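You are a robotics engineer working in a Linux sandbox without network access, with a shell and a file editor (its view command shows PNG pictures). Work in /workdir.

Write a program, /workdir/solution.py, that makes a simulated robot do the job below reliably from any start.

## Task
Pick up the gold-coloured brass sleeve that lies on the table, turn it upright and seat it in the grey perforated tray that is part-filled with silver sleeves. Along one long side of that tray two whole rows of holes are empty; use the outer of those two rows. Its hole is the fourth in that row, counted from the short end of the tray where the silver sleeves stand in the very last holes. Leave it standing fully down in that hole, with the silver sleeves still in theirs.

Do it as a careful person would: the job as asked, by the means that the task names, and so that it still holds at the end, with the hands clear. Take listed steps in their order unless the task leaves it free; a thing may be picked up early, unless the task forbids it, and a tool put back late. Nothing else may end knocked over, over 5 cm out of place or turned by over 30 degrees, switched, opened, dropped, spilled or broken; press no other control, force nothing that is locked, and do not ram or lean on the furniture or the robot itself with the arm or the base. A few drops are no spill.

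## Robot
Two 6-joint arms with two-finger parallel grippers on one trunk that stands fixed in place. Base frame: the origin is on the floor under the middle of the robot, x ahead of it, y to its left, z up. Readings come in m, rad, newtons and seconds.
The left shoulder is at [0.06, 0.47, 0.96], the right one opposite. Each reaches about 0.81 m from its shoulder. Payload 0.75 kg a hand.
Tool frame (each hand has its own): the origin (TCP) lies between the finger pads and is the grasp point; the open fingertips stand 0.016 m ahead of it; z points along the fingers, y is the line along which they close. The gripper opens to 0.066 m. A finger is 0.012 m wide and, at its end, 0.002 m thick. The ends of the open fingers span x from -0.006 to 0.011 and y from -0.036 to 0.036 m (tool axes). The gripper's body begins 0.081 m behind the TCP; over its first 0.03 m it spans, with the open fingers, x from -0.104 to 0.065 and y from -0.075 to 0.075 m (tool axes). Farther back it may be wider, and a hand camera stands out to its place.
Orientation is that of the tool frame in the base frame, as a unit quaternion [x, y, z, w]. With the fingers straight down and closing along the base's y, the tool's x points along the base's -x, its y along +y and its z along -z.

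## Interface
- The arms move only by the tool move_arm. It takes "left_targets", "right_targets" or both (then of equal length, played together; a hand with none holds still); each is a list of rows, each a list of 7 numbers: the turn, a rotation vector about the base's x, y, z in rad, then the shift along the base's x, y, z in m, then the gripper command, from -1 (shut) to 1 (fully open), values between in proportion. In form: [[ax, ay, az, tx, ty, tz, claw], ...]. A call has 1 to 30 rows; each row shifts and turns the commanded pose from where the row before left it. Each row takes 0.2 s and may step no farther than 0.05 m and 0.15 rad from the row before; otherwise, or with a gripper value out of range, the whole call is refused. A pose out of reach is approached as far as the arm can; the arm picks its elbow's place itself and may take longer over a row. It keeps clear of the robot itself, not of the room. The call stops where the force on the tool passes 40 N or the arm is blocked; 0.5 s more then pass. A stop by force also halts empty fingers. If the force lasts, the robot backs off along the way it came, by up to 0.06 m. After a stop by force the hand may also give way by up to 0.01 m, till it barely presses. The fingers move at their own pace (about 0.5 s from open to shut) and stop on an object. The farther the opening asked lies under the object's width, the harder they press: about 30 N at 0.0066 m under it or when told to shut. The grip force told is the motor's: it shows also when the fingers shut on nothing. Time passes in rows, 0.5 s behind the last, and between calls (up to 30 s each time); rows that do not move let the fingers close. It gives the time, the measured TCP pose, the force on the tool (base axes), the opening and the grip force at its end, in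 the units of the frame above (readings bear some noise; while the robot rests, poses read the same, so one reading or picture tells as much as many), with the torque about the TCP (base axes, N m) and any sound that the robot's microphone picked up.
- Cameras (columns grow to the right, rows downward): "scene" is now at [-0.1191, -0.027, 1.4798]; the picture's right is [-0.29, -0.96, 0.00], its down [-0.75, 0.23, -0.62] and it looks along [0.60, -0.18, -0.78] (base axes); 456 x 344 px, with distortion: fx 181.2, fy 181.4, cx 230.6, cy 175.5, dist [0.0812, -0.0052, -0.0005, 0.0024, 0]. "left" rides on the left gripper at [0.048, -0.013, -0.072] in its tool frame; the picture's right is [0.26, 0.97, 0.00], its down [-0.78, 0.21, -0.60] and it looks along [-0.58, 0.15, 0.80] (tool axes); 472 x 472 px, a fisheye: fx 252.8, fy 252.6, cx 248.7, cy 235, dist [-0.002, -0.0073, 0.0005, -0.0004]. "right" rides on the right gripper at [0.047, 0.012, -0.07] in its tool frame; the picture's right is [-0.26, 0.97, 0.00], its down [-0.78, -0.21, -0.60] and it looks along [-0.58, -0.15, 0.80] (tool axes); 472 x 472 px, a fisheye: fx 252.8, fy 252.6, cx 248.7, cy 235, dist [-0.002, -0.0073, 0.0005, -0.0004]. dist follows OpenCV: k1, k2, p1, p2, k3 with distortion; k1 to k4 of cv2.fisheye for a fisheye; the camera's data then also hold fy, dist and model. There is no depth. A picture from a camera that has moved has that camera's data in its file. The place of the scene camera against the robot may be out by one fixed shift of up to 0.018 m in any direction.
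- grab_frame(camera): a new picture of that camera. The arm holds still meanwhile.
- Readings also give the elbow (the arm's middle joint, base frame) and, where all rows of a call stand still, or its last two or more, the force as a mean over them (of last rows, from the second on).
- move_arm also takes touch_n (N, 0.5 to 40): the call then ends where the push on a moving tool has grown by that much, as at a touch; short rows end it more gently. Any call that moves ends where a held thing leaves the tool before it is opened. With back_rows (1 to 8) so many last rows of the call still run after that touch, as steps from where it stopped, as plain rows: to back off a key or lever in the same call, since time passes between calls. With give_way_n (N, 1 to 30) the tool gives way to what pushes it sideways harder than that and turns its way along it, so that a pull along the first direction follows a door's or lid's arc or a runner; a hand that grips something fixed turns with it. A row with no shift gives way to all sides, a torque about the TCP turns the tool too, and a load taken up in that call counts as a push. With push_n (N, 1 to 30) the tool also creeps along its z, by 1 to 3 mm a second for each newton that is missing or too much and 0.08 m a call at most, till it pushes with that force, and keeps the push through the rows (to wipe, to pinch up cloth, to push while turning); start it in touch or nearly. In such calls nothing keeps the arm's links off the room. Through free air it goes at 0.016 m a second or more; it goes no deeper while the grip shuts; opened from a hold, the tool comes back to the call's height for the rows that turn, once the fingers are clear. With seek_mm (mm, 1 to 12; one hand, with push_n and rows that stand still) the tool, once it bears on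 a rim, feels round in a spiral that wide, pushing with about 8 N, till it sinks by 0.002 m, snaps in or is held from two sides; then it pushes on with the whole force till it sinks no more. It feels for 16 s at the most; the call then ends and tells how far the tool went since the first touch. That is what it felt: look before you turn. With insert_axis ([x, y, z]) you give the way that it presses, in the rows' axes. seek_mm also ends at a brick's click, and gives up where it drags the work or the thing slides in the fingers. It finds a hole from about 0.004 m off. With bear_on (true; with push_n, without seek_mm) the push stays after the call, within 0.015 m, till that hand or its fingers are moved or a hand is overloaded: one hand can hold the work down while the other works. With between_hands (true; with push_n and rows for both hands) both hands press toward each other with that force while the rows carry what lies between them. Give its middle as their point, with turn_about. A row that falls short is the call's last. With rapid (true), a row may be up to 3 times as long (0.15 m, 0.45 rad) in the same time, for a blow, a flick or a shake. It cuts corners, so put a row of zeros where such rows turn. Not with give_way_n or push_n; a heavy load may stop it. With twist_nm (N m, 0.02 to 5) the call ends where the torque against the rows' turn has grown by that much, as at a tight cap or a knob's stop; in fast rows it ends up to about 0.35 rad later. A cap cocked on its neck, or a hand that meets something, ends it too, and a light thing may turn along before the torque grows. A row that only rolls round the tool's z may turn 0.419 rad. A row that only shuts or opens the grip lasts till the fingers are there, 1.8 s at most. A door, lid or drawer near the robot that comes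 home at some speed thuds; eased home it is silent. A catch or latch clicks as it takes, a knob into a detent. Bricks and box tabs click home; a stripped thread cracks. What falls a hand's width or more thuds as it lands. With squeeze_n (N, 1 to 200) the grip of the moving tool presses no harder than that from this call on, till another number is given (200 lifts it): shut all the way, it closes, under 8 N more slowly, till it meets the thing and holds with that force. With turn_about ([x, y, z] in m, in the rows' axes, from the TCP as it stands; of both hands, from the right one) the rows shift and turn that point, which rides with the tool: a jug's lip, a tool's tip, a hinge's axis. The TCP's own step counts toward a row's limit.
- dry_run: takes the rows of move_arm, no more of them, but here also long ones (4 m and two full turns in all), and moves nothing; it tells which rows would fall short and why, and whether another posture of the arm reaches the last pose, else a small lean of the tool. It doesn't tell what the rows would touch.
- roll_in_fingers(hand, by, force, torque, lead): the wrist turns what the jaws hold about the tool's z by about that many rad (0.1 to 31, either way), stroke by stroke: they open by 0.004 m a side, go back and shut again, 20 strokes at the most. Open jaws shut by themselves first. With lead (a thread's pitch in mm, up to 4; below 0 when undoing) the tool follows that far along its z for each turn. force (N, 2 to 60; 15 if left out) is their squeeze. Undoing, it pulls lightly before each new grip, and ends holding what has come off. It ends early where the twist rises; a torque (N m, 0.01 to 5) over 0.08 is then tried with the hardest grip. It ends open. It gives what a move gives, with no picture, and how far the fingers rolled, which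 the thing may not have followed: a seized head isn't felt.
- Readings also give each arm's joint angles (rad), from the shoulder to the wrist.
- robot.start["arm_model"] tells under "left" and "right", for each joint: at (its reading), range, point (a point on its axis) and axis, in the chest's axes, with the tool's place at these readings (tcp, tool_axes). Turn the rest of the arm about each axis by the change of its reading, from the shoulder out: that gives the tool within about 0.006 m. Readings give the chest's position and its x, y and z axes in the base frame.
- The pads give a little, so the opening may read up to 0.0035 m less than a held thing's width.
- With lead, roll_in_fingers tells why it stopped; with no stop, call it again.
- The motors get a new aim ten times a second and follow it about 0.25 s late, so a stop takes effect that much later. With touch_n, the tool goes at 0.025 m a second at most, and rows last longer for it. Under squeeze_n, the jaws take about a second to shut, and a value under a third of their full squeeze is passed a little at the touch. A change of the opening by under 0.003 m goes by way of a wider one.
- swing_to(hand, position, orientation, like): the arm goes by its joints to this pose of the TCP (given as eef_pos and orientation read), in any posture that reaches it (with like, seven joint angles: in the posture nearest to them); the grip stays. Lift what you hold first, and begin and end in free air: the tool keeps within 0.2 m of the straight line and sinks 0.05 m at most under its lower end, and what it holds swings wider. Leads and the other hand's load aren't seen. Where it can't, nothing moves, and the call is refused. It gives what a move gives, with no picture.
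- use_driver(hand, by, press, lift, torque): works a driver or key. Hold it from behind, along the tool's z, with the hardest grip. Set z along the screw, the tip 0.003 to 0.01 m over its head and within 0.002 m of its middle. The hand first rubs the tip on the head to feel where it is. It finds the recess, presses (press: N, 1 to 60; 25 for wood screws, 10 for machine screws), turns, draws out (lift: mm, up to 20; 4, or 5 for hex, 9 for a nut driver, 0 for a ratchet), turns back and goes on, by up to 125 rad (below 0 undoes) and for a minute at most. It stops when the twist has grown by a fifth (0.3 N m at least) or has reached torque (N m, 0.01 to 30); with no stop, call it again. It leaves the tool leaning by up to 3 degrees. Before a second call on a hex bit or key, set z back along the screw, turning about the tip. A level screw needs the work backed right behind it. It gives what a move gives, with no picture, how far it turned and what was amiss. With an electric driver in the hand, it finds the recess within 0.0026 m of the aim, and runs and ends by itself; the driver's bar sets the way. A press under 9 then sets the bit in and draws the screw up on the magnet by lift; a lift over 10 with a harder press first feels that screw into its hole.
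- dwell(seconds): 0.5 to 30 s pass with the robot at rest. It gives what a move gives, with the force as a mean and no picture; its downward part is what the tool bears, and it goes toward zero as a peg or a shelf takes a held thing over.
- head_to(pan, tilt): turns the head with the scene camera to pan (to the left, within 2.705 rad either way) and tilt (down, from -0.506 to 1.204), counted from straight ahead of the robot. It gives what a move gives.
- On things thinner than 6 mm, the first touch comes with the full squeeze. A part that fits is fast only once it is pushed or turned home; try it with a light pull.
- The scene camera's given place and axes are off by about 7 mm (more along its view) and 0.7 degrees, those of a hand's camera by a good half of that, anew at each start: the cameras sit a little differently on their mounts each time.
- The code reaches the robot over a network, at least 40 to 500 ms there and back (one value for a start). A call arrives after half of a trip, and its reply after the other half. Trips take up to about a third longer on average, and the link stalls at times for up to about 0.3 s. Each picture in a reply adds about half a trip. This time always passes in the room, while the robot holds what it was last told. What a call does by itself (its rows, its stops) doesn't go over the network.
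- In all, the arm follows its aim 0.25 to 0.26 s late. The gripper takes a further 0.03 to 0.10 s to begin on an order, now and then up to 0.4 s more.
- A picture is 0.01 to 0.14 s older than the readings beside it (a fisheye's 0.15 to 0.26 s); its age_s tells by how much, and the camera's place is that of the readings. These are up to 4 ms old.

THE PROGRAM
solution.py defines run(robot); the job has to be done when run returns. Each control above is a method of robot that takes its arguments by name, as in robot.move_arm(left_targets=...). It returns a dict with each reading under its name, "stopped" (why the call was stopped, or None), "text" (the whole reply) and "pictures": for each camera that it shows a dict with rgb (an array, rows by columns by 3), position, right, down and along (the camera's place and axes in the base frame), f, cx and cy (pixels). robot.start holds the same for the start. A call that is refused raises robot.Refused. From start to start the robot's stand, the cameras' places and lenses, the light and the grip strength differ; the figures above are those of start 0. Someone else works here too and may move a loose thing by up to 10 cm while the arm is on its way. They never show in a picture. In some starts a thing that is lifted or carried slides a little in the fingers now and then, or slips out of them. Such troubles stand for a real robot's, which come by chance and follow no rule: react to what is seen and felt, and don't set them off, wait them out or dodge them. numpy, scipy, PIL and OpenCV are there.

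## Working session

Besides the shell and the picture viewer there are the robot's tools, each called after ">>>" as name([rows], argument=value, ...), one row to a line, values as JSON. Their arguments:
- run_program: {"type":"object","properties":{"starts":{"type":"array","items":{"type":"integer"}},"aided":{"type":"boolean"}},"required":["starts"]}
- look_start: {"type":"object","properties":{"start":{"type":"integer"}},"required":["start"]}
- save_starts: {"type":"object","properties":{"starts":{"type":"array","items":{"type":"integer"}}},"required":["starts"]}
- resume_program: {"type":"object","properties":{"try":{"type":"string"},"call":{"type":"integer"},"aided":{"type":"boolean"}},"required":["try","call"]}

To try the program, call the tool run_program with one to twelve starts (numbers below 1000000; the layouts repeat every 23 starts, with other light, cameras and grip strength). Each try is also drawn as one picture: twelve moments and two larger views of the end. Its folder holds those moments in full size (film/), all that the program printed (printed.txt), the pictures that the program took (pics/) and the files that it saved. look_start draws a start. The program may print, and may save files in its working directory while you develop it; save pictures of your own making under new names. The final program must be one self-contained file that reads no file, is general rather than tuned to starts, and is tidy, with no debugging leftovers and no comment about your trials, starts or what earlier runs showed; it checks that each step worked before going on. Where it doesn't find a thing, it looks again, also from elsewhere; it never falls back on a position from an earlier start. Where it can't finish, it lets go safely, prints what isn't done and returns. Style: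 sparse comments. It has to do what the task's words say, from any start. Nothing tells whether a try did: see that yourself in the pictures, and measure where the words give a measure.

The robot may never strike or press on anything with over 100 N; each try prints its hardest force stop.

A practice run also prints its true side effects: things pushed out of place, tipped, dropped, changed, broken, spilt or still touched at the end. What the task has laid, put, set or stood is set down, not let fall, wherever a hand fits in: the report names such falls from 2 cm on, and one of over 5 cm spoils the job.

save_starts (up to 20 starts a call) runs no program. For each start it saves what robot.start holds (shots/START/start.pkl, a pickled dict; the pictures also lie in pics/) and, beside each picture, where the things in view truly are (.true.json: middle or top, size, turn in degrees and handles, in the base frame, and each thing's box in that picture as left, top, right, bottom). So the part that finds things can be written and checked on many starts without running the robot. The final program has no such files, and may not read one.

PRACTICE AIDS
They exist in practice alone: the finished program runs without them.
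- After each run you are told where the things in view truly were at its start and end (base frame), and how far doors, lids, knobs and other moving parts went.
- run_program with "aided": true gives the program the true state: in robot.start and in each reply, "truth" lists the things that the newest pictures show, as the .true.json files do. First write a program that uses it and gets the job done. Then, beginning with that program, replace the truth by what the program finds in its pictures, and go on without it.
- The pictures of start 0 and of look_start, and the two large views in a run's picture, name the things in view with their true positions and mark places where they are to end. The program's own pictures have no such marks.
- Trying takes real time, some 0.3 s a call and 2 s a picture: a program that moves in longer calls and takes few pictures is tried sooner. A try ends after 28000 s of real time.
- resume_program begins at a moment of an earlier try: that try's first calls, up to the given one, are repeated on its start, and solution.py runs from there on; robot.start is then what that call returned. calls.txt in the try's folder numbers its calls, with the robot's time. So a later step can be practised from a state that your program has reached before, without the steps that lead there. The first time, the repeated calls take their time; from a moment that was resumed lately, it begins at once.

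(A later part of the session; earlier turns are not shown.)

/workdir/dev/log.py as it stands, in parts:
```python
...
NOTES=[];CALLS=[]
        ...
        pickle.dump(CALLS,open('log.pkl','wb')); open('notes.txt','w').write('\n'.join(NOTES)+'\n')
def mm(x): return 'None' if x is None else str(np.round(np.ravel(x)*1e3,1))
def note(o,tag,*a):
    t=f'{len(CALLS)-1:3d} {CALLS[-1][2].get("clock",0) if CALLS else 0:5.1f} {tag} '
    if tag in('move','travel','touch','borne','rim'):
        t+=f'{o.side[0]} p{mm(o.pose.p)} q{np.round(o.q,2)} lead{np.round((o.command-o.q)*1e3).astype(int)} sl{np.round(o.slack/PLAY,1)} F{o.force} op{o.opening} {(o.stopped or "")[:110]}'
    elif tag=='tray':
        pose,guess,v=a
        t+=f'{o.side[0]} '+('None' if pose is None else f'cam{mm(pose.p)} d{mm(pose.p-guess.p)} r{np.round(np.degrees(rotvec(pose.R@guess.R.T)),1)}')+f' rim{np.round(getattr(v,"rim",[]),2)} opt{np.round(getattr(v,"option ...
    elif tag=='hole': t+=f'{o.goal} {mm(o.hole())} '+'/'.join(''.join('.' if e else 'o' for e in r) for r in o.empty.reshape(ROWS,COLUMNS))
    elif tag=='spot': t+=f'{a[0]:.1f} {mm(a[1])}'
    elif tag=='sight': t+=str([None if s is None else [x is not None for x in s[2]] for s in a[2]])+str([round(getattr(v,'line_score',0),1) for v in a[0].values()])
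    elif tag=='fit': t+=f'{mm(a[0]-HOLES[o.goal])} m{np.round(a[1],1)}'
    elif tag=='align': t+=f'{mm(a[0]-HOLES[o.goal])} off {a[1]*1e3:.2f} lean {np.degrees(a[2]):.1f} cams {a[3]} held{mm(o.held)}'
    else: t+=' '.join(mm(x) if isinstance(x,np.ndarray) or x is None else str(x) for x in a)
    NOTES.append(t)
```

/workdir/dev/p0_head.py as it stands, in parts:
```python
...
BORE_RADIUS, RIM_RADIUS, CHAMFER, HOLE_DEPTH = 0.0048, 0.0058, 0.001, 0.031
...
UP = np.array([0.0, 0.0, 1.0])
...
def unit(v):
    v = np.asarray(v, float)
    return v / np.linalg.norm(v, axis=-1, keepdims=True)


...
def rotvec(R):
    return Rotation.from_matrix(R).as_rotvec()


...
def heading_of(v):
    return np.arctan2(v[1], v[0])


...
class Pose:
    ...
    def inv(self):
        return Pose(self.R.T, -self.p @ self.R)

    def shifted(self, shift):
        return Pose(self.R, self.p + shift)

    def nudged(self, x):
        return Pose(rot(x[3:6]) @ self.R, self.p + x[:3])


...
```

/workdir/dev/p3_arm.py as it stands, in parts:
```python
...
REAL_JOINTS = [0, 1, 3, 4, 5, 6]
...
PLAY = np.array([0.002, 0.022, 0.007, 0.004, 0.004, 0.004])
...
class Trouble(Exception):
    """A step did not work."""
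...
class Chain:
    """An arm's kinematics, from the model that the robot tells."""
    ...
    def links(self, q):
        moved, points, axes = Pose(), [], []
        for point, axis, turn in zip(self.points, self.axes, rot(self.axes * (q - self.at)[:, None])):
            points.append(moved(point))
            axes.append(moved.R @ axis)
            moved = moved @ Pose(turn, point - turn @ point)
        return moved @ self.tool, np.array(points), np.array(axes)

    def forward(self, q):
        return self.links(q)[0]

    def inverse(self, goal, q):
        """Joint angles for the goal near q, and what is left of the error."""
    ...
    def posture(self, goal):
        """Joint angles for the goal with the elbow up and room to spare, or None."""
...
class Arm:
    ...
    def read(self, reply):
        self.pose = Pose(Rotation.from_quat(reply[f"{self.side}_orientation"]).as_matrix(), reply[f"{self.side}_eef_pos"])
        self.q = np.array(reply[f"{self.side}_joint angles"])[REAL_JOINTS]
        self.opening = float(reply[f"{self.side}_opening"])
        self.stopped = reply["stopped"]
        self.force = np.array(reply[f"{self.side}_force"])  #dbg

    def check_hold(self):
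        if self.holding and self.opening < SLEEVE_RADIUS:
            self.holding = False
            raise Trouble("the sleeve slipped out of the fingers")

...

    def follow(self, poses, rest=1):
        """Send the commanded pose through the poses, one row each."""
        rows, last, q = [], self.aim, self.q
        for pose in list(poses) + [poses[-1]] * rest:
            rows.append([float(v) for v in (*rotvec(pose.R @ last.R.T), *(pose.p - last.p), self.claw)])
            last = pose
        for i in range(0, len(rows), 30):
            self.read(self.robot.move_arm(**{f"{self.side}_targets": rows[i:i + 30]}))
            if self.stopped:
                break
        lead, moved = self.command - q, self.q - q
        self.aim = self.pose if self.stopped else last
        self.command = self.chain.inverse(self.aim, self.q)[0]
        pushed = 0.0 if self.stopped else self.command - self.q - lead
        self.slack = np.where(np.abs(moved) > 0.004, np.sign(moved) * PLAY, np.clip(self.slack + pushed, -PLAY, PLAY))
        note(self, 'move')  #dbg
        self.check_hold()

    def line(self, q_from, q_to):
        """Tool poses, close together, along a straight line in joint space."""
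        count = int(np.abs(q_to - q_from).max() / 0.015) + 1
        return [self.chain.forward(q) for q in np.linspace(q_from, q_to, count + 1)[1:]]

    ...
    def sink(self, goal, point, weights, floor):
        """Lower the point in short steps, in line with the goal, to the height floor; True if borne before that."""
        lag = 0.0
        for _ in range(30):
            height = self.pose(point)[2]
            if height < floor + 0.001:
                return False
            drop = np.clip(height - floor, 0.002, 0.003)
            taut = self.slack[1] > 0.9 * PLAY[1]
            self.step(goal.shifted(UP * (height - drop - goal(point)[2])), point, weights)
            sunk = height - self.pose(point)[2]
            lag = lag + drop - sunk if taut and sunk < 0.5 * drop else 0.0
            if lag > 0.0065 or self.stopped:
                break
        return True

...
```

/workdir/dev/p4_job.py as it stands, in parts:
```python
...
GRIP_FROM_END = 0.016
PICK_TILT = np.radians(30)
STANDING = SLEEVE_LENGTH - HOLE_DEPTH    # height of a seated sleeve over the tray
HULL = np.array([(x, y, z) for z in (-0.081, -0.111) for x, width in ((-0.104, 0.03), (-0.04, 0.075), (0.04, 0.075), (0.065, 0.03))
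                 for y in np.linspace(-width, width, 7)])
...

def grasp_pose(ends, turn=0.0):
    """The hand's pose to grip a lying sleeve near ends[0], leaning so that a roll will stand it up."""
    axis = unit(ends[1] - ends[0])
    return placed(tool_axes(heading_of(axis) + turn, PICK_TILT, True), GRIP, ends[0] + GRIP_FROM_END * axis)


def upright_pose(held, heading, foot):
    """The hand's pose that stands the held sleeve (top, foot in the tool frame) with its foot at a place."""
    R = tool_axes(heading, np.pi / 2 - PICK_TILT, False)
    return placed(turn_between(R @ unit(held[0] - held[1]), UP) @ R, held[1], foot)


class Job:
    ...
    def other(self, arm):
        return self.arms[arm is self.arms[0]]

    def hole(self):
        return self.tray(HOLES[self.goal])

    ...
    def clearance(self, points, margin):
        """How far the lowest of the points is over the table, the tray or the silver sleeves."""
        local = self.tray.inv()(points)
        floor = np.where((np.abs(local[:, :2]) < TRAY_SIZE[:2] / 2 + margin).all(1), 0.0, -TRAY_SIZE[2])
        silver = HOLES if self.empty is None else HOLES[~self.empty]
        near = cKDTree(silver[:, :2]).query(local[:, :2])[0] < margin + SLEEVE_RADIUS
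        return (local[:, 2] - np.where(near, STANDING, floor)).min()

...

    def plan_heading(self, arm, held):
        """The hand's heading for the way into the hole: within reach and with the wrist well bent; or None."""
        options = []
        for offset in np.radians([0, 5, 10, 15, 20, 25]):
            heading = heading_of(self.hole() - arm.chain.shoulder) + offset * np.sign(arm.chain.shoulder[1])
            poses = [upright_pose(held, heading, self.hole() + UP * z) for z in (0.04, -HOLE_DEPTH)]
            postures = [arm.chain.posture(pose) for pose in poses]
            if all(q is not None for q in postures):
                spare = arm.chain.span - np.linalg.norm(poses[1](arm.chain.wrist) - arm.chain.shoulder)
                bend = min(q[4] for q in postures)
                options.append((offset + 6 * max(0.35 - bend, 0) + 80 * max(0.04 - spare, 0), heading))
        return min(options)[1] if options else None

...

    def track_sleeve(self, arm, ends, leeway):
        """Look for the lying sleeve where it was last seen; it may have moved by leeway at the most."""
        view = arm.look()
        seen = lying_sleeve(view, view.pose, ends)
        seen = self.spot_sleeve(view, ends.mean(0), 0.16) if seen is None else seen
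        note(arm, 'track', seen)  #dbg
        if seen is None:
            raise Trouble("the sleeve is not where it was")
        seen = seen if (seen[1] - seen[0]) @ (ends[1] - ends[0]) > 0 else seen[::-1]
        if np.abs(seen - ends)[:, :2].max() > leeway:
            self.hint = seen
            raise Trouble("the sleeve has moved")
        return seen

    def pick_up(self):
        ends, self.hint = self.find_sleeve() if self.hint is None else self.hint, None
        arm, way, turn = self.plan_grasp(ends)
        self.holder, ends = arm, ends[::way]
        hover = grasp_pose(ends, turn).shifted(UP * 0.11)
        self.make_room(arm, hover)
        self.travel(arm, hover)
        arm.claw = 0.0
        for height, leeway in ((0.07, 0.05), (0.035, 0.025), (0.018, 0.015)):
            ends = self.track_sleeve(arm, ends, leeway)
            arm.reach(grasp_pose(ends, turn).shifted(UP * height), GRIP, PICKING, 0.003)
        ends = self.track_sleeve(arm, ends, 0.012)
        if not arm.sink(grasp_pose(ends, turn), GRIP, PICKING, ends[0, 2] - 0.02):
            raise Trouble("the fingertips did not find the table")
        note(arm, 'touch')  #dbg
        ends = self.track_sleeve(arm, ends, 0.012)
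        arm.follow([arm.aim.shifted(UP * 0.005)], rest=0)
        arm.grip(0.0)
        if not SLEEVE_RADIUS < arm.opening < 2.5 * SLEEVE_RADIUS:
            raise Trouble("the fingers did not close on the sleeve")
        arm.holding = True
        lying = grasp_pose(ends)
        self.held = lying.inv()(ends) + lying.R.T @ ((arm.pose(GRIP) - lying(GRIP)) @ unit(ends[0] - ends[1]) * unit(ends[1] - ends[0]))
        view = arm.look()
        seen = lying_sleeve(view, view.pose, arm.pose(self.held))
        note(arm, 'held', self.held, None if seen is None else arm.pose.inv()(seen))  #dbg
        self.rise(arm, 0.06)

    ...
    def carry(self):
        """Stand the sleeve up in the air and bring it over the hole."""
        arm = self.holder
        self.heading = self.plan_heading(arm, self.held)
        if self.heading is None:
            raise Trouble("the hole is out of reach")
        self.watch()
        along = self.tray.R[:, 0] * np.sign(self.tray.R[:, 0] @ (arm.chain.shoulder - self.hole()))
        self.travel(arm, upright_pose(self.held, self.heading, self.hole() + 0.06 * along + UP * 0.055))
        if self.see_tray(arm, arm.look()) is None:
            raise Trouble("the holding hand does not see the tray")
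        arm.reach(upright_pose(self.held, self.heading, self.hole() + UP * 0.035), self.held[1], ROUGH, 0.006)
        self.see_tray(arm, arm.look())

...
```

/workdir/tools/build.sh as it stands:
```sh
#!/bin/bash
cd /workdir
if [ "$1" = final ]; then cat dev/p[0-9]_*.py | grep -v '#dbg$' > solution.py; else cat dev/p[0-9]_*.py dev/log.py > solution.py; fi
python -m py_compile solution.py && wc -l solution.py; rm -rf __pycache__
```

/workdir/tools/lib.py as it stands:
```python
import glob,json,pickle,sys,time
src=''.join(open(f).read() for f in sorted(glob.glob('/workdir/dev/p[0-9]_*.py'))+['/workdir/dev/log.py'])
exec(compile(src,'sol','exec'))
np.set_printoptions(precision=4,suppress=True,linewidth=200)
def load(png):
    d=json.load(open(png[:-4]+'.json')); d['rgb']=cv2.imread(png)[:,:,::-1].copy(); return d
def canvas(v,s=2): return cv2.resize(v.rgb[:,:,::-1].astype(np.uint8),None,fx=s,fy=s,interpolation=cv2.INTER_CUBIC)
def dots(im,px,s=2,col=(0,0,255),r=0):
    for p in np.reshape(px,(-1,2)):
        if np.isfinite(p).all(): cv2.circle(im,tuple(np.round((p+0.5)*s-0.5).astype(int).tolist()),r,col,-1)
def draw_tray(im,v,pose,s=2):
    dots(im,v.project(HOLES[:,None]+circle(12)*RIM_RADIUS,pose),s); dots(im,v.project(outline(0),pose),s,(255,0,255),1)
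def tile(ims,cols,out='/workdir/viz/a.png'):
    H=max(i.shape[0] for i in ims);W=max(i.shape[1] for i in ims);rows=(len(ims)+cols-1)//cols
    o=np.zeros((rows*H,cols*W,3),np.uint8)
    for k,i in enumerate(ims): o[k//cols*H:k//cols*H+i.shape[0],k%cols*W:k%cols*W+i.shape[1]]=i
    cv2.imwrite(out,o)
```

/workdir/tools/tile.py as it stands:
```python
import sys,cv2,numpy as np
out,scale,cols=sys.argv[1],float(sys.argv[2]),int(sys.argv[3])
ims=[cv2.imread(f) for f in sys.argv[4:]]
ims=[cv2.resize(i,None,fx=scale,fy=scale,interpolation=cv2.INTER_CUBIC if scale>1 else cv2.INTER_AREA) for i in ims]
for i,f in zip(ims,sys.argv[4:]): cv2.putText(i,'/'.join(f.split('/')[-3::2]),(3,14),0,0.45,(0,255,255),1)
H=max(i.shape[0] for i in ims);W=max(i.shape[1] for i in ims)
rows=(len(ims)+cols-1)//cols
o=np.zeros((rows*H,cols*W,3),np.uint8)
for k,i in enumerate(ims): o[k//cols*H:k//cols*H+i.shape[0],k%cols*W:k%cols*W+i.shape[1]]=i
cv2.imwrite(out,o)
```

>>> run_program(starts=[1], aided=true)

```text
start 1: the program ran to its end; ended at 7 s after 31 calls; force stops 0; side effects: none; picture: runs/008_start1/film.png
truly, at the start (base frame, m): brass sleeve middle [0.338, 0.149, 0.784], turned -90.0 degrees; front row tray hole top [0.315, -0.144, 0.782], turned -90.0 degrees; metal sleeve middle [0.359, -0.122, 0.814], turned 2.0 degrees; metal sleeve middle [0.359, -0.144, 0.814], turned 25.0 degrees; metal sleeve middle [0.359, -0.1, 0.814], turned -21.0 degrees; metal sleeve middle [0.359, -0.167, 0.814], turned 48.0 degrees; metal sleeve middle [0.381, -0.122, 0.814], turned 163.0 degrees; metal sleeve middle [0.359, -0.078, 0.814], turned -44.0 degrees; metal sleeve middle [0.381, -0.144, 0.814], turned -174.0 degrees; metal sleeve middle [0.381, -0.167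, 0.814], turned -151.0 degrees; metal sleeve middle [0.381, -0.078, 0.814], turned 140.0 degrees; metal sleeve middle [0.359, -0.056, 0.814], turned -67.0 degrees; metal sleeve middle [0.403, -0.122, 0.814], turned 33.0 degrees; metal sleeve middle [0.403, -0.144, 0.814], turned 56.0 degrees; metal sleeve middle [0.403, -0.1, 0.814], turned 10.0 degrees; metal sleeve middle [0.381, -0.189, 0.814], turned -128.0 degrees
truly, at the end (base frame, m): brass sleeve middle [0.338, 0.149, 0.784], turned -90.0 degrees; front row tray hole top [0.315, -0.144, 0.782], turned -90.0 degrees; metal sleeve middle [0.359, -0.122, 0.814], turned 2.0 degrees; metal sleeve middle [0.359, -0.144, 0.814], turned 25.0 degrees; metal sleeve middle [0.359, -0.1, 0.814], turned -21.0 degrees; metal sleeve middle [0.359, -0.167, 0.814], turned 48.0 degrees; metal sleeve middle [0.381, -0.122, 0.814], turned 163.0 degrees; metal sleeve middle [0.359, -0.078, 0.814], turned -44.0 degrees; metal sleeve middle [0.381, -0.144, 0.814], turned -174.0 degrees; metal sleeve middle [0.381, -0.167, 0.814], turned -151.0 degrees; metal sleeve middle [0.381, -0.078, 0.814], turned 140.0 degrees; metal sleeve middle [0.359, -0.056, 0.814], turned -67.0 degrees; metal sleeve middle [0.403, -0.122, 0.814], turned 33.0 degrees; metal sleeve middle [0.403, -0.144, 0.814], turned 56.0 degrees; metal sleeve middle [0.403, -0.1, 0.814], turned 10.0 degrees; metal sleeve middle [0.381, -0.189, 0.814], turned -128.0 degrees
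e': [0.008, 0.008, 0.065], 'yaw': -21.0, 'tilt': 0, 'foot_top_z': [0.782, 0.847]}, {'name': 'metal sleeve', 'centre': [0.359, -0.167, 0.814], 'size': [0.008, 0.008, 0.065], 'yaw': 48.0, 'tilt': 0, 'foot_top_z': [0.782, 0.847]}, {'name': 'metal sleeve', 'centre': [0.381, -0.122, 0.814], 'size': [0.008, 0.008, 0.065], 'yaw': 163.0, 'tilt': 0, 'foot_top_z': [0.782, 0.847]}, {'name': 'metal sleeve', 'centre': [0.359, -0.078, 0.814], 'size': [0.008, 0.008, 0.065], 'yaw': -44.0, 'tilt': 0, 'foot_top_z': [0.782, 0.847]}, {'name': 'metal sleeve', 'centre': [0.381, -0.144, 0.814], 'size': [0.008, 0.008, 0.065], 'yaw': -174.0, 'tilt': 0, 'foot_top_z': [0.782, 0.847]}, {'name': 'metal sleeve', 'centre': [0.381, -0.167, 0.814], 'size': [0.008, 0.008, 0.065], 'yaw': -151.0, 'tilt': 0, 'foot_top_z': [0.782, 0.847]}, {'name': 'metal sleeve', 'centre': [0.381, -0.078, 0.814], 'size': [0.008, 0.008, 0.065], 'yaw': 140.0, 'tilt': 0, 'foot_top_z': [0.782, 0.847]}, {'name': 'metal sleeve', 'centre': [0.359, -0.056, 0.814], 'size': [0.008, 0.008, 0.065], 'yaw': -67.0, 'tilt': 0, 'foot_top_z': [0.782, 0.847]}, {'name': 'metal sleeve', 'centre': [0.403, -0.122, 0.814], 'size': [0.008, 0.008, 0.065], 'yaw': 33.0, 'tilt': 0, 'foot_top_z': [0.782, 0.847]}, {'name': 'metal sleeve', 'centre': [0.403, -0.144, 0.814], 'size': [0.008, 0.008, 0.065], 'yaw': 56.0, 'tilt': 0, 'foot_top_z': [0.782, 0.847]}, {'name': 'metal sleeve', 'centre': [0.403, -0.1, 0.814], 'size': [0.008, 0.008, 0.065], 'yaw': 10.0, 'tilt': 0, 'foot_top_z': [0.782, 0.847]}, {'name': 'metal sleeve', 'centre': [0.381, -0.189, 0.814], 'size': [0.008, 0.008, 0.065], 'yaw': -128.0, 'tilt': 0, 'foot_top_z': [0.782, 0.847]}]}
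pick 30 [(0.22, [('12', "bot's body", '0.055')]), (0.28, [('12', "bot's body", '0.047')]), (0.32, [('12', "bot's body", '0.045')]), (0.35, 'ok'), (0.38, 'ok'), (0.41, 'ok')]
pick 24 [(0.22, [('12', "bot's body", '0.05')]), (0.28, [('12', "bot's body", '0.033')]), (0.32, [('12', "bot's body", '0.027')]), (0.35, 'ok'), (0.38, 'ok'), (0.41, 'ok')]
pick 18 [(0.22, [('12', "bot's body", '0.038')]), (0.28, [('12', "bot's body", '0.016')]), (0.32, 'ok'), (0.35, 'ok'), (0.38, 'ok'), (0.41, 'ok')]
ins 58 [(-15, 'ok'), (0, [('11', 'is posture', '0.005')]), (10, 'ok'), (20, 'ok'), (30, 'ok')]
ins 66 [(-15, 'ok'), (0, 'nopost'), (10, 'ok'), (20, 'ok'), (30, [('12', "bot's body", '0.005')])]
ins 74 [(-15, 'ok'), (0, 'nopost'), (10, 'ok'), (20, [('12', "bot's body", '0.014')]), (30, [('12', "bot's body", '0.03')])]
```

```bash
cd /workdir; head -3 runs/008_start1/printed.txt | sed "s/'truth'.*//" | cut -c1-900
```

```text
{'stopped': None, 'text': "left hand would fall short: row 12 (row 12: the arm would meet the robot's body; short by 0.055 m and 0.0 rad; no clear posture reaches the last pose from here; it does with the tool turned by [0.0, 0.524, 0.0] rad about the base axes)", 'left hand would fall short': "row 12 (row 12: the arm would meet the robot's body; short by 0.055 m and 0.0 rad; no clear posture reaches the last pose from here; it does with the tool turned by [0.0, 0.524, 0.0] rad about the base axes)", 
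{'stopped': None, 'text': "left hand would fall short: row 12 (row 12: the arm would meet the robot's body; short by 0.047 m and 0.0 rad; no clear posture reaches the last pose from here; it does with the tool turned by [0.0, 0.524, 0.0] rad about the base axes)", 'left hand would fall short': "row 12 (row 12: the arm would meet the robot's body; short by 0.047 m and 0.0 rad; no clear posture reaches the last pose from here; it does with the tool turned by [0.0, 0.524, 0.0] rad about the base axes)", 
{'stopped': None, 'text': "left hand would fall short: row 12 (row 12: the arm would meet the robot's body; short by 0.045 m and 0.0 rad; no clear posture reaches the last pose from here; it does with the tool turned by [0.0, 0.262, 0.0] rad about the base axes)", 'left hand would fall short': "row 12 (row 12: the arm would meet the robot's body; short by 0.045 m and 0.0 rad; no clear posture reaches the last pose from here; it does with the tool turned by [0.0, 0.262, 0.0] rad about the base axes)", 
```

```bash
cd /workdir; python - <<'E'
import re
s=open('dev/p3_arm.py').read()
s=s.replace('''        self.stopped = reply["stopped"]
''','''        self.stopped = reply["stopped"]
        self.fell_short = f"{self.side} hand out of reach" in reply["text"]
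''')
a=s.index('    def follow(self'); b=s.index('    def line(self')
s=s[:a]+'''    def rows(self, poses):
        return [[float(v) for v in (*rotvec(b.R @ a.R.T), *(b.p - a.p), self.claw)]
                for a, b in zip([self.aim] + poses, poses)]

    def clears_body(self, above, goal):
        """Whether the robot's own body leaves room to go down from one pose to the other."""
        poses = [self.chain.forward(q) for q in np.linspace(self.command, self.chain.posture(above), 16)[1:]]
        return "robot's body" not in self.robot.dry_run(**{f"{self.side}_targets": self.rows(poses + [goal])})["text"]

    def follow(self, poses, rest=1):
        """Send the commanded pose through the poses, one row each."""
        rows, before, lead = self.rows(poses + poses[-1:] * rest), self.q, self.command - self.q
        for i in range(0, len(rows), 30):
            self.read(self.robot.move_arm(**{f"{self.side}_targets": rows[i:i + 30]}))
            if self.stopped or self.fell_short:
                break
        self.aim = self.pose if self.stopped else self.chain.forward(self.q + lead) if self.fell_short else poses[-1]
        self.command = self.chain.inverse(self.aim, self.q)[0]
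        moved, pushed = self.q - before, 0.0 if self.stopped else self.command - self.q - lead
        self.slack = np.where(np.abs(moved) > 0.004, np.sign(moved) * PLAY, np.clip(self.slack + pushed, -PLAY, PLAY))
        note(self, 'move')  #dbg
        self.check_hold()

'''+s[b:]
s=s.replace('''            if lag > 0.0065 or self.stopped:
                break''','''            if self.fell_short and sunk < 0.5 * drop:
                return False
            if lag > 0.0065 or self.stopped:
                break''')
open('dev/p3_arm.py','w').write(s)

s=open('dev/p4_job.py').read()
s=s.replace('PICK_TILT = np.radians(30)\n','PICK_TILTS = np.radians([30, 26, 22, 18])\n')
s=s.replace('def grasp_pose(ends, turn=0.0):','def grasp_pose(ends, tilt, turn=0.0):').replace('turn, PICK_TILT, True)','turn, tilt, True)')
s=s.replace('np.pi / 2 - PICK_TILT, False','np.pi / 2 - PICK_TILTS[1], False')
a=s.index('    def plan_heading'); b=s.index('    def track_sleeve')
s=s[:a]+'''    def headings(self, arm, held):
        """The hand's possible headings for the way into the hole, those with reach to spare and a bent wrist first."""
        options = []
        for offset in np.radians([0, 5, 10, 15, 20, 25]):
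            heading = heading_of(self.hole() - arm.chain.shoulder) + offset * np.sign(arm.chain.shoulder[1])
            poses = [upright_pose(held, heading, self.hole() + UP * z) for z in (0.04, -HOLE_DEPTH)]
            postures = [arm.chain.posture(pose) for pose in poses]
            if all(q is not None for q in postures):
                spare = arm.chain.span - np.linalg.norm(poses[1](arm.chain.wrist) - arm.chain.shoulder)
                bend, room = min(q[4] for q in postures), self.clearance(poses[1](HULL), 0.008)
                options.append((offset + 6 * max(0.35 - bend, 0) + 80 * max(0.04 - spare, 0) + 60 * max(0.012 - room, 0), heading))
        return [heading for _, heading in sorted(options)]

    def plan_grasp(self, ends):
        """The arm, the order of the ends, and the hand's lean and small turn for the best grasp."""
        options = []
        for arm, way, tilt, turn in itertools.product(self.arms, (1, -1), PICK_TILTS, (0.0, -0.2, 0.2)):
            grasp = grasp_pose(ends[::way], tilt, turn)
            postures = [arm.chain.posture(grasp.shifted(UP * z)) for z in (0.0, 0.11)]
            if all(q is not None and q[4] > 0.15 for q in postures):
                options.append((5 * abs(turn) - 3 * tilt - 2 * unit(grasp.R[:2, 2])[0], len(options), arm, way, tilt, turn))
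        for _, _, arm, way, tilt, turn in sorted(options):
            grasp = grasp_pose(ends[::way], tilt, turn)
            if (self.headings(arm, grasp_pose(ends, tilt).inv()(ends))
                    and arm.clears_body(grasp.shifted(UP * 0.11), grasp.shifted([-0.015, 0, -0.025]))):
                note(self, 'grasp', arm.side, way, np.degrees(tilt), turn)  #dbg
                return arm, way, tilt, turn
        raise Trouble("the sleeve lies where no hand can take it")

'''+s[b:]
s=s.replace('arm, way, turn = self.plan_grasp','arm, way, tilt, turn = self.plan_grasp').replace('grasp_pose(ends, turn)','grasp_pose(ends, tilt, turn)').replace('lying = grasp_pose(ends)','lying = grasp_pose(ends, tilt)')
s=s.replace('''        self.heading = self.plan_heading(arm, self.held)
        if self.heading is None:
            raise Trouble("the hole is out of reach")
''','''        for self.heading in self.headings(arm, self.held):
            if arm.clears_body(*(upright_pose(self.held, self.heading, self.hole() + UP * z) for z in (0.04, -0.06))):
                break
        else:
            raise Trouble("the hole is out of reach")
        note(self, 'heading', np.degrees(self.heading))  #dbg
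''')
open('dev/p4_job.py','w').write(s)
s=open('dev/log.py').read()
s=s.replace('''{(o.stopped or "")[:110]}\'''','''{(o.stopped or "")[:110]}{"SHORT "+CALLS[-1][2]["text"].split("as the arm can")[-1][:110] if o.fell_short else ""}\'''')
s=s.replace('''    t=f'{len(CALLS)-1:3d} {CALLS[-1][2].get("clock",0) if CALLS else 0:5.1f} {tag} \'''','''    t=f'{len(CALLS)-1:3d} {tag} \'''')
s=s.replace('''def mm(x): return 'None' if x is None else str(np.round(np.ravel(x)*1e3,1))''','''def mm(x): return 'None' if x is None else '['+' '.join(f'{v:.1f}' for v in np.ravel(x)*1e3)+']\'''')
s=s.replace("    NOTES.append(t)","    NOTES.append(' '.join(t.split()).replace('[ ','[').replace(' ]',']'))")
open('dev/log.py','w').write(s)
E
tools/build.sh
```

```text
1108 solution.py
```

>>> run_program(starts=[1])

```text
start 1: the program ran to its end; ended at 84 s after 69 calls; force stops 0; side effects: brass sleeve is still touched; brass sleeve does not stay where it was left; picture: runs/009_start1/film.png
truly, at the start (base frame, m): brass sleeve middle [0.338, 0.149, 0.784], turned -90.0 degrees; front row tray hole top [0.315, -0.144, 0.782], turned -90.0 degrees; metal sleeve middle [0.359, -0.122, 0.814], turned 2.0 degrees; metal sleeve middle [0.359, -0.144, 0.814], turned 25.0 degrees; metal sleeve middle [0.359, -0.1, 0.814], turned -21.0 degrees; metal sleeve middle [0.359, -0.167, 0.814], turned 48.0 degrees; metal sleeve middle [0.381, -0.122, 0.814], turned 163.0 degrees; metal sleeve middle [0.359, -0.078, 0.814], turned -44.0 degrees; metal sleeve middle [0.381, -0.144, 0.814], turned -174.0 degrees; metal sleeve middle [0.381, -0.167, 0.814], turned -151.0 degrees; metal sleeve middle [0.381, -0.078, 0.814], turned 140.0 degrees; metal sleeve middle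 [0.359, -0.056, 0.814], turned -67.0 degrees; metal sleeve middle [0.403, -0.122, 0.814], turned 33.0 degrees; metal sleeve middle [0.403, -0.144, 0.814], turned 56.0 degrees; metal sleeve middle [0.403, -0.1, 0.814], turned 10.0 degrees; metal sleeve middle [0.381, -0.189, 0.814], turned -128.0 degrees
truly, at the end (base frame, m): brass sleeve middle [0.314, -0.144, 0.838], turned 21.0 degrees; front row tray hole top [0.315, -0.144, 0.782], turned -90.0 degrees; metal sleeve middle [0.359, -0.144, 0.814], turned 25.0 degrees; metal sleeve middle [0.359, -0.122, 0.814], turned 2.0 degrees; metal sleeve middle [0.359, -0.167, 0.814], turned 48.0 degrees; metal sleeve middle [0.359, -0.1, 0.814], turned -21.0 degrees; metal sleeve middle [0.381, -0.144, 0.814], turned -174.0 degrees; metal sleeve middle [0.381, -0.122, 0.814], turned 163.0 degrees; metal sleeve middle [0.359, -0.078, 0.814], turned -44.0 degrees; metal sleeve middle [0.381, -0.167, 0.814], turned -151.0 degrees; part-filled sleeve tray middle [0.37, -0.1, 0.796], turned -90.0 degrees; metal sleeve middle [0.381, -0.189, 0.814], turned -128.0 degrees; metal sleeve middle [0.359, -0.211, 0.814], turned 71.0 degrees; metal sleeve middle [0.381, -0.078, 0.814], turned 140.0 degrees; metal sleeve middle [0.359, -0.056, 0.814], turned -67.0 degrees; metal sleeve middle [0.403, -0.144, 0.814], turned 56.0 degrees
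Not done: the tray went out of sight
```

```bash
cd /workdir; cut -c1-200 runs/009_start1/notes.txt | sed -n '8,200p' | sed 's/ sl\[[^]]*\]//'; python tools/tile.py viz/a.png 1 3 $(ls runs/009_start1/pics/*.png | tail -n 6)
```

```text
9 travel l p[318.0 142.3 921.5] q[1.06 0.2 1.83 -0.4 1.01 -1.79] lead[9 -4 31 -28 -49 27] F[0.8 -1.9 5.5] op0.0664
10 track [304.0 142.0 784.4 368.7 147.3 784.4]
11 move l p[313.5 143.2 888.7] q[1.07 0.24 1.9 -0.43 0.91 -1.74] lead[7 3 32 -33 -49 39] F[2.6 -3. 7.1] op0.0332
12 move l p[311.0 143.1 866.2] q[1.08 0.27 1.95 -0.48 0.82 -1.68] lead[4 6 28 -39 -50 43] F[2.6 -3.5 7.6] op0.0332
13 move l p[313.1 143.6 864.6] q[1.08 0.28 1.95 -0.5 0.82 -1.66] lead[3 5 28 -41 -56 45] F[1.2 -0.9 5.5] op0.0332
14 track [302.8 143.7 785.3 367.6 148.7 785.3]
15 move l p[311.1 144.7 835.1] q[1.08 0.33 1.99 -0.52 0.73 -1.61] lead[1 7 25 -46 -47 50] F[1.8 -4.8 6.] op0.0332
16 move l p[312.0 146.1 829.5] q[1.08 0.35 1.99 -0.54 0.72 -1.59] lead[1 5 23 -50 -49 50] F[-2.2 2. 5.8] op0.0332
17 track [302.7 144.7 784.6 367.6 149.2 784.6]
18 move l p[312.8 145.5 814.3] q[1.07 0.38 1.99 -0.56 0.69 -1.58] lead[2 8 21 -55 -49 56] F[-1.5 -0.1 7.2] op0.0332
19 track [302.6 145.1 784.1 367.4 149.4 784.1]
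20 move l p[313.0 145.2 811.6] q[1.07 0.39 1.99 -0.56 0.68 -1.57] lead[2 9 21 -57 -47 57] F[-1.4 0.4 6.1] op0.0332
21 move l p[313.4 144.7 808.5] q[1.07 0.4 1.99 -0.57 0.67 -1.56] lead[2 8 21 -56 -41 54] F[0.1 -1.2 5.5] op0.0332
22 move l p[313.0 145.7 806.5] q[1.07 0.4 1.99 -0.57 0.67 -1.56] lead[2 10 20 -56 -41 54] F[-0.5 -3.2 6.] op0.0332
23 move l p[312.9 145.5 803.5] q[1.07 0.41 1.99 -0.58 0.66 -1.56] lead[2 11 20 -56 -40 55] F[0.9 -2.4 6.6] op0.0332
24 move l p[313.9 146.1 800.4] q[1.07 0.42 1.99 -0.59 0.66 -1.55] lead[3 11 18 -50 -39 53] F[-0.1 1.3 3.9] op0.0332
25 move l p[313.4 146.7 797.2] q[1.07 0.43 1.99 -0.59 0.66 -1.54] lead[3 11 18 -50 -45 58] F[-0.3 -1.9 7.8] op0.0324
26 move l p[313.3 146.2 796.9] q[1.07 0.43 2. -0.59 0.65 -1.53] lead[3 18 16 -49 -51 55] F[-0.5 -2.2 13.3] op0.0312
27 move l p[313.4 146.0 796.7] q[1.07 0.43 2. -0.6 0.65 -1.53] lead[3 26 16 -50 -57 55] F[-4.3 3.4 19.4] op0.0308
28 move l p[313.4 145.7 796.6] q[1.07 0.43 2. -0.6 0.65 -1.53] lead[3 33 14 -52 -62 53] F[-5.7 7.8 22.9] op0.0302
28 touch l p[313.4 145.7 796.6] q[1.07 0.43 2. -0.6 0.65 -1.53] lead[3 33 14 -52 -62 53] F[-5.7 7.8 22.9] op0.0302
29 track [302.8 145.0 783.6 367.7 149.6 783.6]
30 move l p[313.4 146.0 796.7] q[1.07 0.43 2. -0.59 0.64 -1.53] lead[5 22 14 -45 -50 45] F[-3.9 7.2 15.3] op0.0308
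31 move l p[311.8 143.1 796.4] q[1.08 0.43 1.99 -0.59 0.64 -1.54] lead[0 19 18 -51 -47 54] F[-1.1 0.7 11.5] op0.006
32 held [-12.3 -0.0 7.1 48.0 -0.0 31.5] [-12.0 0.6 7.1 48.5 0.3 30.9]
33 move l p[309.7 146.1 818.2] q[1.08 0.37 1.99 -0.54 0.7 -1.6] lead[0 -31 20 -49 -47 44] F[1.4 -0.9 -9.3] op0.006
34 move l p[311.6 144.0 849.2] q[1.08 0.29 1.99 -0.52 0.74 -1.64] lead[0 -28 20 -44 -41 44] F[3. -3.7 -8.6] op0.006
35 heading -51.79353417501459
36 move r p[299.3 -239.6 921.6] q[0.45 -0.22 2.58 1.47 0.54 -1.96] lead[12 -6 18 59 -31 -57] F[13.6 6.5 -3.3] op0.0659
36 travel r p[299.3 -239.6 921.6] q[0.45 -0.22 2.58 1.47 0.54 -1.96] lead[12 -6 18 59 -31 -57] F[13.6 6.5 -3.3] op0.0659
37 tray r cam[225.2 -120.4 119.2] d[11.8 -14.0 0.1] r[1.5 -3.1 -3.] rim[22. -0.05 0.2] opt[3.12 1. 1.38 0.2 1.24 -0.08]
39 move l p[322.8 -63.6 924.5] q[1.2 0.48 1.82 -2.43 0.41 2.58] lead[9 12 -17 35 10 -22] F[-5.8 14.7 3.3] op0.006
39 travel l p[322.8 -63.6 924.5] q[1.2 0.48 1.82 -2.43 0.41 2.58] lead[9 12 -17 35 10 -22] F[-5.8 14.7 3.3] op0.006
40 tray l cam[-96.3 -103.7 91.5] d[-10.9 21.7 -2.0] r[3.7 2. -2.7] rim[11. -0.32 0.17] opt[1.15 0.33 0.67 0.24 0.62 0.06]
41 move l p[313.3 -91.0 915.8] q[1.24 0.55 1.71 -2.29 0.41 2.47] lead[8 10 -17 39 10 -34] F[-4.7 16.2 3.5] op0.006
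42 move l p[306.9 -117.6 906.2] q[1.28 0.63 1.6 -2.17 0.41 2.36] lead[11 11 -25 54 12 -48] F[-4.7 18.1 3.8] op0.006
43 move l p[304.4 -135.1 905.3] q[1.3 0.68 1.52 -2.07 0.42 2.27] lead[10 9 -23 49 16 -47] F[-4.1 18.3 4.4] op0.006
44 tray l cam[-23.6 -123.7 71.4] d[1.3 -1.6 3.3] r[0.1 0.4 0.5] rim[10. -0.24 0.19] opt[0.97 0.23 0.57 0.07 0.55 0.02]
46 tray r cam[226.4 -121.7 119.1] d[-0.0 -0.2 0.5] r[0. -0.1 0.] rim[20. -0.01 0.17] opt[3.1 0.99 1.41 0.19 1.19 -0.1]
46 tray l cam[-23.2 -123.8 71.3] d[0.0 -0.1 -0.2] r[0.1 -0. 0.1] rim[10. -0.2 0.16] opt[0.94 0.23 0.57 0.09 0.53 0.03]
46 sight [[True, True], [True, True]][np.float32(22.2), np.float32(21.5)]
46 fit [1.6 0.3 100.8 -2.7 2.4 36.0] m[-0. -0. 1. -0.4 0. -0.1 -0.3 0.1]
46 sight [[True, True], [True, True]][np.float32(22.2), np.float32(21.4)]
46 fit [1.7 0.4 100.8 -2.8 2.4 36.0] m[-0. -0. 1. -0.4 0. -0.1 -0.4 0.1]
46 align [1.7 0.4 100.8 -2.8 2.4 36.0] off 3.67 lean 4.3 cams 2 held[-13.5 1.0 8.9 47.7 0.3 30.6]
47 move l p[303.9 -137.0 887.0] q[1.3 0.72 1.52 -2.16 0.44 2.43] lead[10 9 -20 43 15 -35] F[-2.6 11.4 6.1] op0.006
48 move l p[305.0 -136.4 885.6] q[1.3 0.72 1.52 -2.16 0.45 2.44] lead[10 8 -20 58 12 -56] F[-1. 8.5 5.3] op0.006
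49 move l p[304.1 -135.0 885.5] q[1.31 0.72 1.52 -2.11 0.47 2.39] lead[9 8 -20 52 12 -43] F[-0.4 6.6 4.4] op0.006
50 move l p[303.4 -135.8 886.2] q[1.31 0.73 1.51 -2.13 0.47 2.41] lead[8 10 -18 40 11 -29] F[-2.6 10. 4.4] op0.006
52 tray r cam[226.7 -121.9 118.7] d[0.2 -0.1 -0.6] r[0. 0.2 -0.] rim[20. -0.02 0.21] opt[3.07 0.99 1.37 0.17 1.12 -0.11]
52 tray l cam[-19.3 -127.0 51.1] d[0.4 -0.3 0.0] r[-0.1 -0.3 -0.3] rim[12. -0.05 0.25] opt[0.89 0.4 0.58 0.15 0.49 0.08]
52 sight [[True, True], [True, True]][np.float32(33.5), np.float32(24.5)]
52 fit [-0.5 -1.4 81.6 0.7 0.6 16.7] m[0.2 -0.1 1.2 -1. 0.1 -0.2 0.4 -0.]
52 sight [[True, True], [True, True]][np.float32(33.5), np.float32(24.8)]
52 fit [-0.5 -1.4 81.6 0.7 0.6 16.7] m[0.2 -0.1 1.2 -1. 0.1 -0.2 0.4 0.]
52 align [-0.5 -1.4 81.6 0.7 0.6 16.7] off 0.94 lean 2.1 cams 2 held[-12.2 0.5 6.2 47.9 0.6 31.0]
53 move l p[302.6 -135.3 879.5] q[1.31 0.74 1.51 -2.13 0.48 2.43] lead[6 11 -18 38 9 -29] F[-1. 7. 6.1] op0.006
54 move l p[302.4 -135.7 877.2] q[1.31 0.74 1.51 -2.13 0.48 2.44] lead[3 9 -18 47 9 -35] F[-2.2 6. 5.6] op0.006
55 move l p[302.6 -135.8 877.3] q[1.31 0.74 1.51 -2.14 0.48 2.44] lead[1 9 -18 54 8 -40] F[-1.3 2.3 5.] op0.006
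56 move l p[305.0 -133.2 875.3] q[1.31 0.74 1.51 -2.11 0.48 2.42] lead[3 9 -18 39 9 -30] F[-2.5 8.2 3.6] op0.006
58 tray r cam[226.7 -121.9 119.2] d[-0.1 0.0 0.2] r[0. -0.1 0.] rim[17. 0.01 0.19] opt[2.49 0.99 1.03 0.04 0.88 0.12]
58 tray l cam[-21.1 -126.4 41.9] d[0.0 -0.3 -0.3] r[-0.1 -0. -0.3] rim[11. 0.1 0.27] opt[0.82 0.38 0.54 0.07 0.5 0.12]
58 sight [[True, True], [True, True]][np.float32(38.0), np.float32(29.0)]
58 fit [-4.1 0.6 70.4 -2.6 0.7 5.4] m[0.1 0.1 1.5 -0.3 0.1 -0.1 0.6 -0.7]
58 sight [[True, True], [True, True]][np.float32(37.9), np.float32(29.0)]
58 fit [-4.1 0.6 70.4 -2.6 0.7 5.4] m[0.1 0.1 1.5 -0.2 0.1 -0.1 0.6 -0.7]
58 align [-4.1 0.6 70.4 -2.6 0.7 5.4] off 2.72 lean 1.3 cams 2 held[-11.9 1.0 5.5 48.1 0.4 30.4]
59 move l p[302.8 -136.8 877.8] q[1.31 0.74 1.51 -2.17 0.48 2.46] lead[3 10 -18 52 8 -44] F[-2.5 2.8 4.8] op0.006
60 move l p[303.5 -135.5 874.8] q[1.31 0.75 1.51 -2.15 0.48 2.44] lead[3 10 -18 58 8 -50] F[-1.3 1.5 4.4] op0.006
62 tray r cam[226.6 -121.8 119.2] d[-0.2 0.3 -0.2] r[-0.1 0. -0.] rim[16. -0.01 0.19] opt[2.53 1. 1.27 0.1 1.13 0.1]
62 tray l cam[-19.9 -126.6 40.6] d[0.3 -0.0 0.3] r[0. -0.1 0.1] rim[11. 0.24 0.31] opt[0.82 0.37 0.52 0.07 0.52 0.03]
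62 sight [[True, True], [True, True]][np.float32(37.7), np.float32(27.2)]
62 fit [-1.1 -0.9 70.3 -0.2 0.1 5.3] m[0.1 -0. 1.7 -0.8 0.1 -0.1 0.6 -0.2]
62 sight [[True, True], [True, True]][np.float32(37.6), np.float32(27.1)]
62 fit [-0.9 -1.0 70.3 -0.3 0.1 5.3] m[0.1 -0. 1.7 -0.7 0. -0.1 0.6 -0.2]
62 align [-0.9 -1.0 70.3 -0.3 0.1 5.3] off 0.29 lean 1.1 cams 2 held[-12.2 0.7 6.0 48.0 0.6 30.3]
63 move l p[304.7 -133.5 871.3] q[1.31 0.75 1.51 -2.14 0.48 2.45] lead[3 10 -18 44 2 -37] F[0.3 3.1 4.4] op0.006
64 move l p[302.7 -135.7 868.9] q[1.31 0.76 1.51 -2.18 0.48 2.47] lead[3 9 -18 43 2 -36] F[-1.7 5.2 5.6] op0.006
65 move l p[304.4 -134.6 864.8] q[1.3 0.77 1.51 -2.19 0.48 2.49] lead[3 10 -18 35 2 -30] F[-1.5 8.6 5.] op0.006
66 move l p[303.6 -135.9 864.7] q[1.3 0.77 1.51 -2.22 0.48 2.51] lead[3 11 -18 44 2 -38] F[-0.6 2.3 5.] op0.006
67 move l p[303.7 -135.9 862.4] q[1.3 0.77 1.51 -2.22 0.48 2.52] lead[3 11 -18 51 2 -46] F[0.8 0.6 5.2] op0.006
69 tray r cam[227.0 -121.3 120.6] d[0.3 0.4 1.1] r[-0.2 -0.2 0.1] rim[16. 0.04 0.19] opt[2.3 0.81 1.22 0.08 1.05 -0.01]
69 tray l None rim[] opt[0.78 0.24 0.6 0.03 0.6 0.03]
```

View /workdir/viz/a.png

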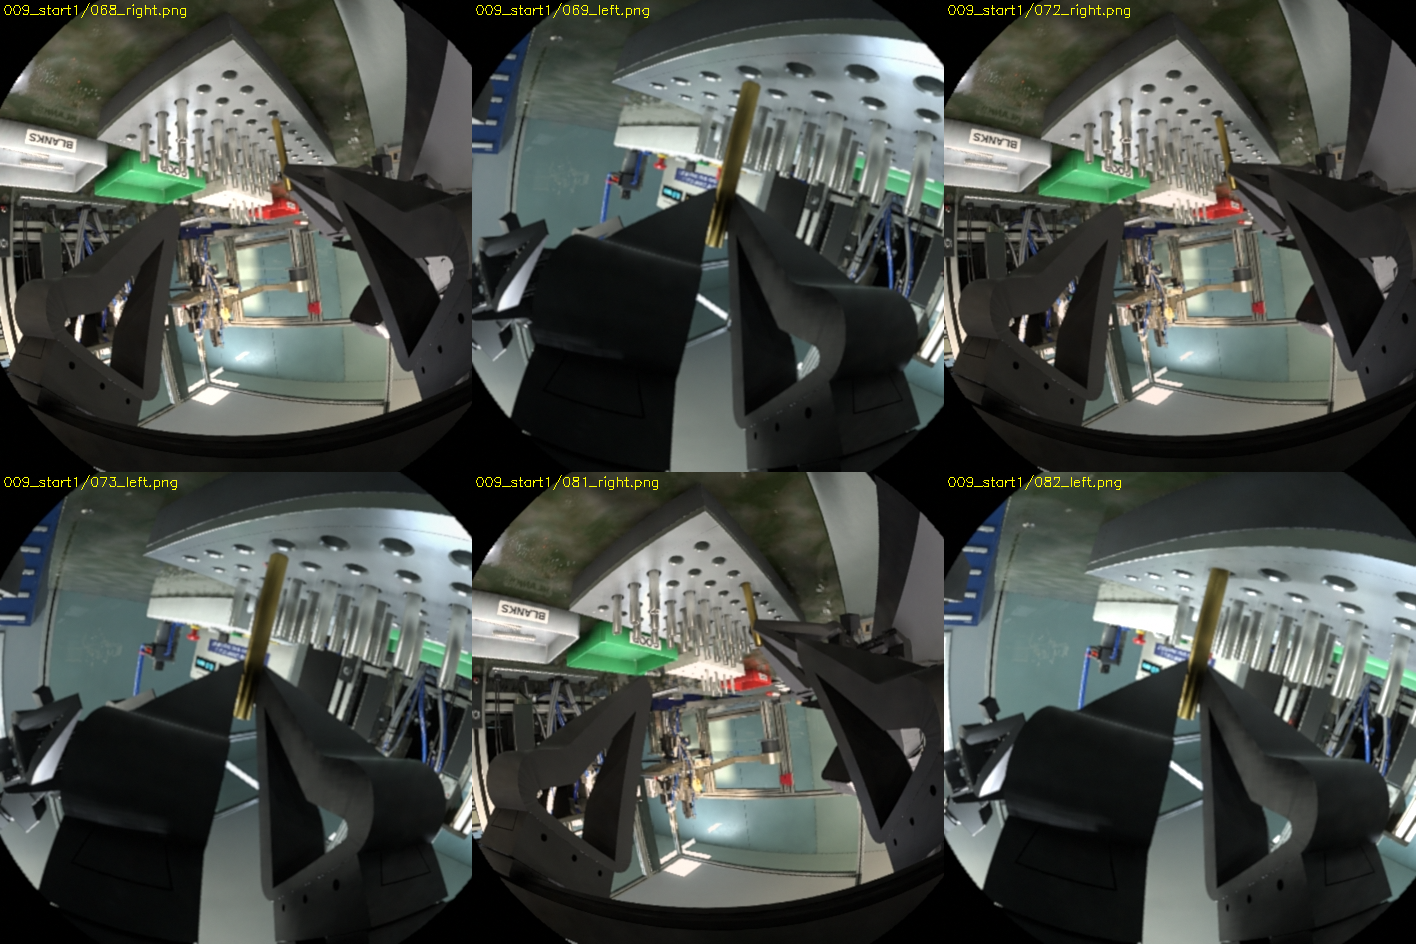

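```bash
cd /workdir; cat > tools/joints.py <<'E'
exec(open('/workdir/tools/lib.py').read())
log=pickle.load(open(sys.argv[1]+'/log.pkl','rb')); a,b=int(sys.argv[2]),int(sys.argv[3]); s=sys.argv[4] if len(sys.argv)>4 else 'left'
def P(r): return Pose(Rotation.from_quat(r[s+'_orientation']).as_matrix(),r[s+'_eef_pos'])
C=Chain(log[0][2],s); aim=P(log[0][2]); prev=None
I=lambda x:' '.join(f'{v:4.0f}' for v in x)
for n,(name,k,r) in enumerate(log):
    if name=='move_arm' and s+'_targets' in k:
        for row in k[s+'_targets']: aim=aim.nudged(np.r_[row[3:6],row[:3]])
        if r['stopped']: aim=P(r)
        q=np.array(r[s+'_joint angles'])[REAL_JOINTS]; qc=C.inverse(aim,q)[0]; tool,pts,ax=C.links(q)
        J=np.vstack([np.cross(ax,tool.p-pts).T,ax.T]); tau=J.T@np.r_[r[s+'_force'],r[s+'_torque']]
        if a<=n<=b and prev: print(n,'cmd',I((qc-prev[1])*1e3),'| got',I((q-prev[0])*1e3),'| lead',I((qc-q)*1e3),'| tau',' '.join(f'{v:5.2f}' for v in tau),'| dp',mm(aim.p-P(r).p))
        prev=(q,qc)
E
python tools/joints.py runs/009_start1 42 67
```

```text
42 cmd   35   79 -119  132   -0 -121 | got   32   78 -112  117   -2 -107 | lead   11   11  -25   54   12  -48 | tau -1.88 -1.61  3.12  0.51  0.94 -0.07 | dp [-1.1 -4.7 1.6]
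43 cmd   20   46  -82   95   13  -93 | got   21   49  -84  100    9  -94 | lead   10    9  -23   49   16  -47 | tau -1.63 -1.65  3.05  0.50  0.53 -0.05 | dp [-1.2 -3.9 2.4]
47 cmd    0   42   -0  -94   22  172 | got    0   42   -3  -88   23  160 | lead   10    9  -20   43   15  -35 | tau -0.99 -2.89  0.77  0.29  0.55  0.08 | dp [-0.8 -3.3 1.5]
48 cmd    0    3   -0   19    4  -14 | got    0    3    0    4    7    6 | lead   10    8  -20   58   12  -56 | tau -1.16 -2.60  0.26  0.08  0.53 -0.04 | dp [-0.8 -2.5 0.6]
49 cmd    8   -0   -0   36   19  -35 | got    9    0    0   43   19  -47 | lead    9    8  -20   52   12  -43 | tau -1.02 -2.16  0.11  0.05  0.41 -0.04 | dp [-1.0 -2.6 0.8]
50 cmd    0    4   -0  -26    5   39 | got    1    2   -2  -14    5   24 | lead    8   10  -18   40   11  -29 | tau -0.91 -2.14  0.84  0.13  0.87 -0.11 | dp [-0.5 -2.8 -0.0]
53 cmd    0   12   -0   -0   -0   16 | got    2   11    0    2    2   17 | lead    6   11  -18   38    9  -29 | tau -0.73 -3.14 -0.36 -0.10  0.57 -0.11 | dp [0.1 -2.4 -1.4]
54 cmd   -3    2   -0   -0   -0    5 | got    0    5    0   -9    0   11 | lead    3    9  -18   47    9  -35 | tau  0.01 -2.91 -0.37  0.03  0.42  0.05 | dp [1.8 -1.2 -0.6]
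55 cmd   -2    0   -0   -0   -0    0 | got    0    0    0   -7    1    5 | lead    1    9  -18   54    8  -40 | tau  0.28 -2.88 -1.18 -0.10  0.38  0.07 | dp [2.8 -0.6 -0.7]
56 cmd   -1    0   -0   17   -0  -16 | got   -3    0    0   32   -1  -26 | lead    3    9  -18   39    9  -30 | tau -0.22 -1.43  1.01  0.12  0.19 -0.06 | dp [1.5 -1.9 0.2]
59 cmd    0    4   -0  -51   -0   31 | got    0    3    0  -65    1   45 | lead    3   10  -18   52    8  -44 | tau  0.65 -2.96 -1.17 -0.13  0.65  0.06 | dp [2.0 -1.1 -1.8]
60 cmd    0    2   -0   29   -0  -27 | got    0    2    0   23    0  -21 | lead    3   10  -18   58    8  -50 | tau  0.35 -2.80 -1.39 -0.28  0.65 -0.05 | dp [2.2 -0.4 -2.0]
63 cmd   -0    4    0   -0   -0   18 | got    0    5    0   14    6    4 | lead    3   10  -18   44    2  -37 | tau -0.60 -2.36 -0.75 -0.14  0.34 -0.07 | dp [0.9 -2.1 -1.4]
64 cmd   -0    8    0  -48   -0   26 | got    0    9    0  -47    0   26 | lead    3    9  -18   43    2  -36 | tau -0.42 -3.18 -0.82  0.02  0.93  0.05 | dp [1.1 -2.1 -1.5]
65 cmd   -5    6    0  -12   -0   22 | got   -4    5    0   -5    0   16 | lead    3   10  -18   35    2  -30 | tau -1.12 -2.44  0.34  0.11  0.82 -0.05 | dp [1.6 -2.3 -0.4]
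66 cmd   -0    5    0  -19   -0   15 | got    0    4    0  -28    0   23 | lead    3   11  -18   44    2  -38 | tau -0.17 -2.88 -1.21 -0.09  0.54  0.05 | dp [1.6 -1.7 -2.6]
67 cmd   -0    4    0   -0   -0    0 | got    0    3    0   -7    0    8 | lead    3   11  -18   51    2  -46 | tau -0.49 -3.15 -1.78 -0.17  0.57  0.04 | dp [1.4 -1.3 -2.6]
```

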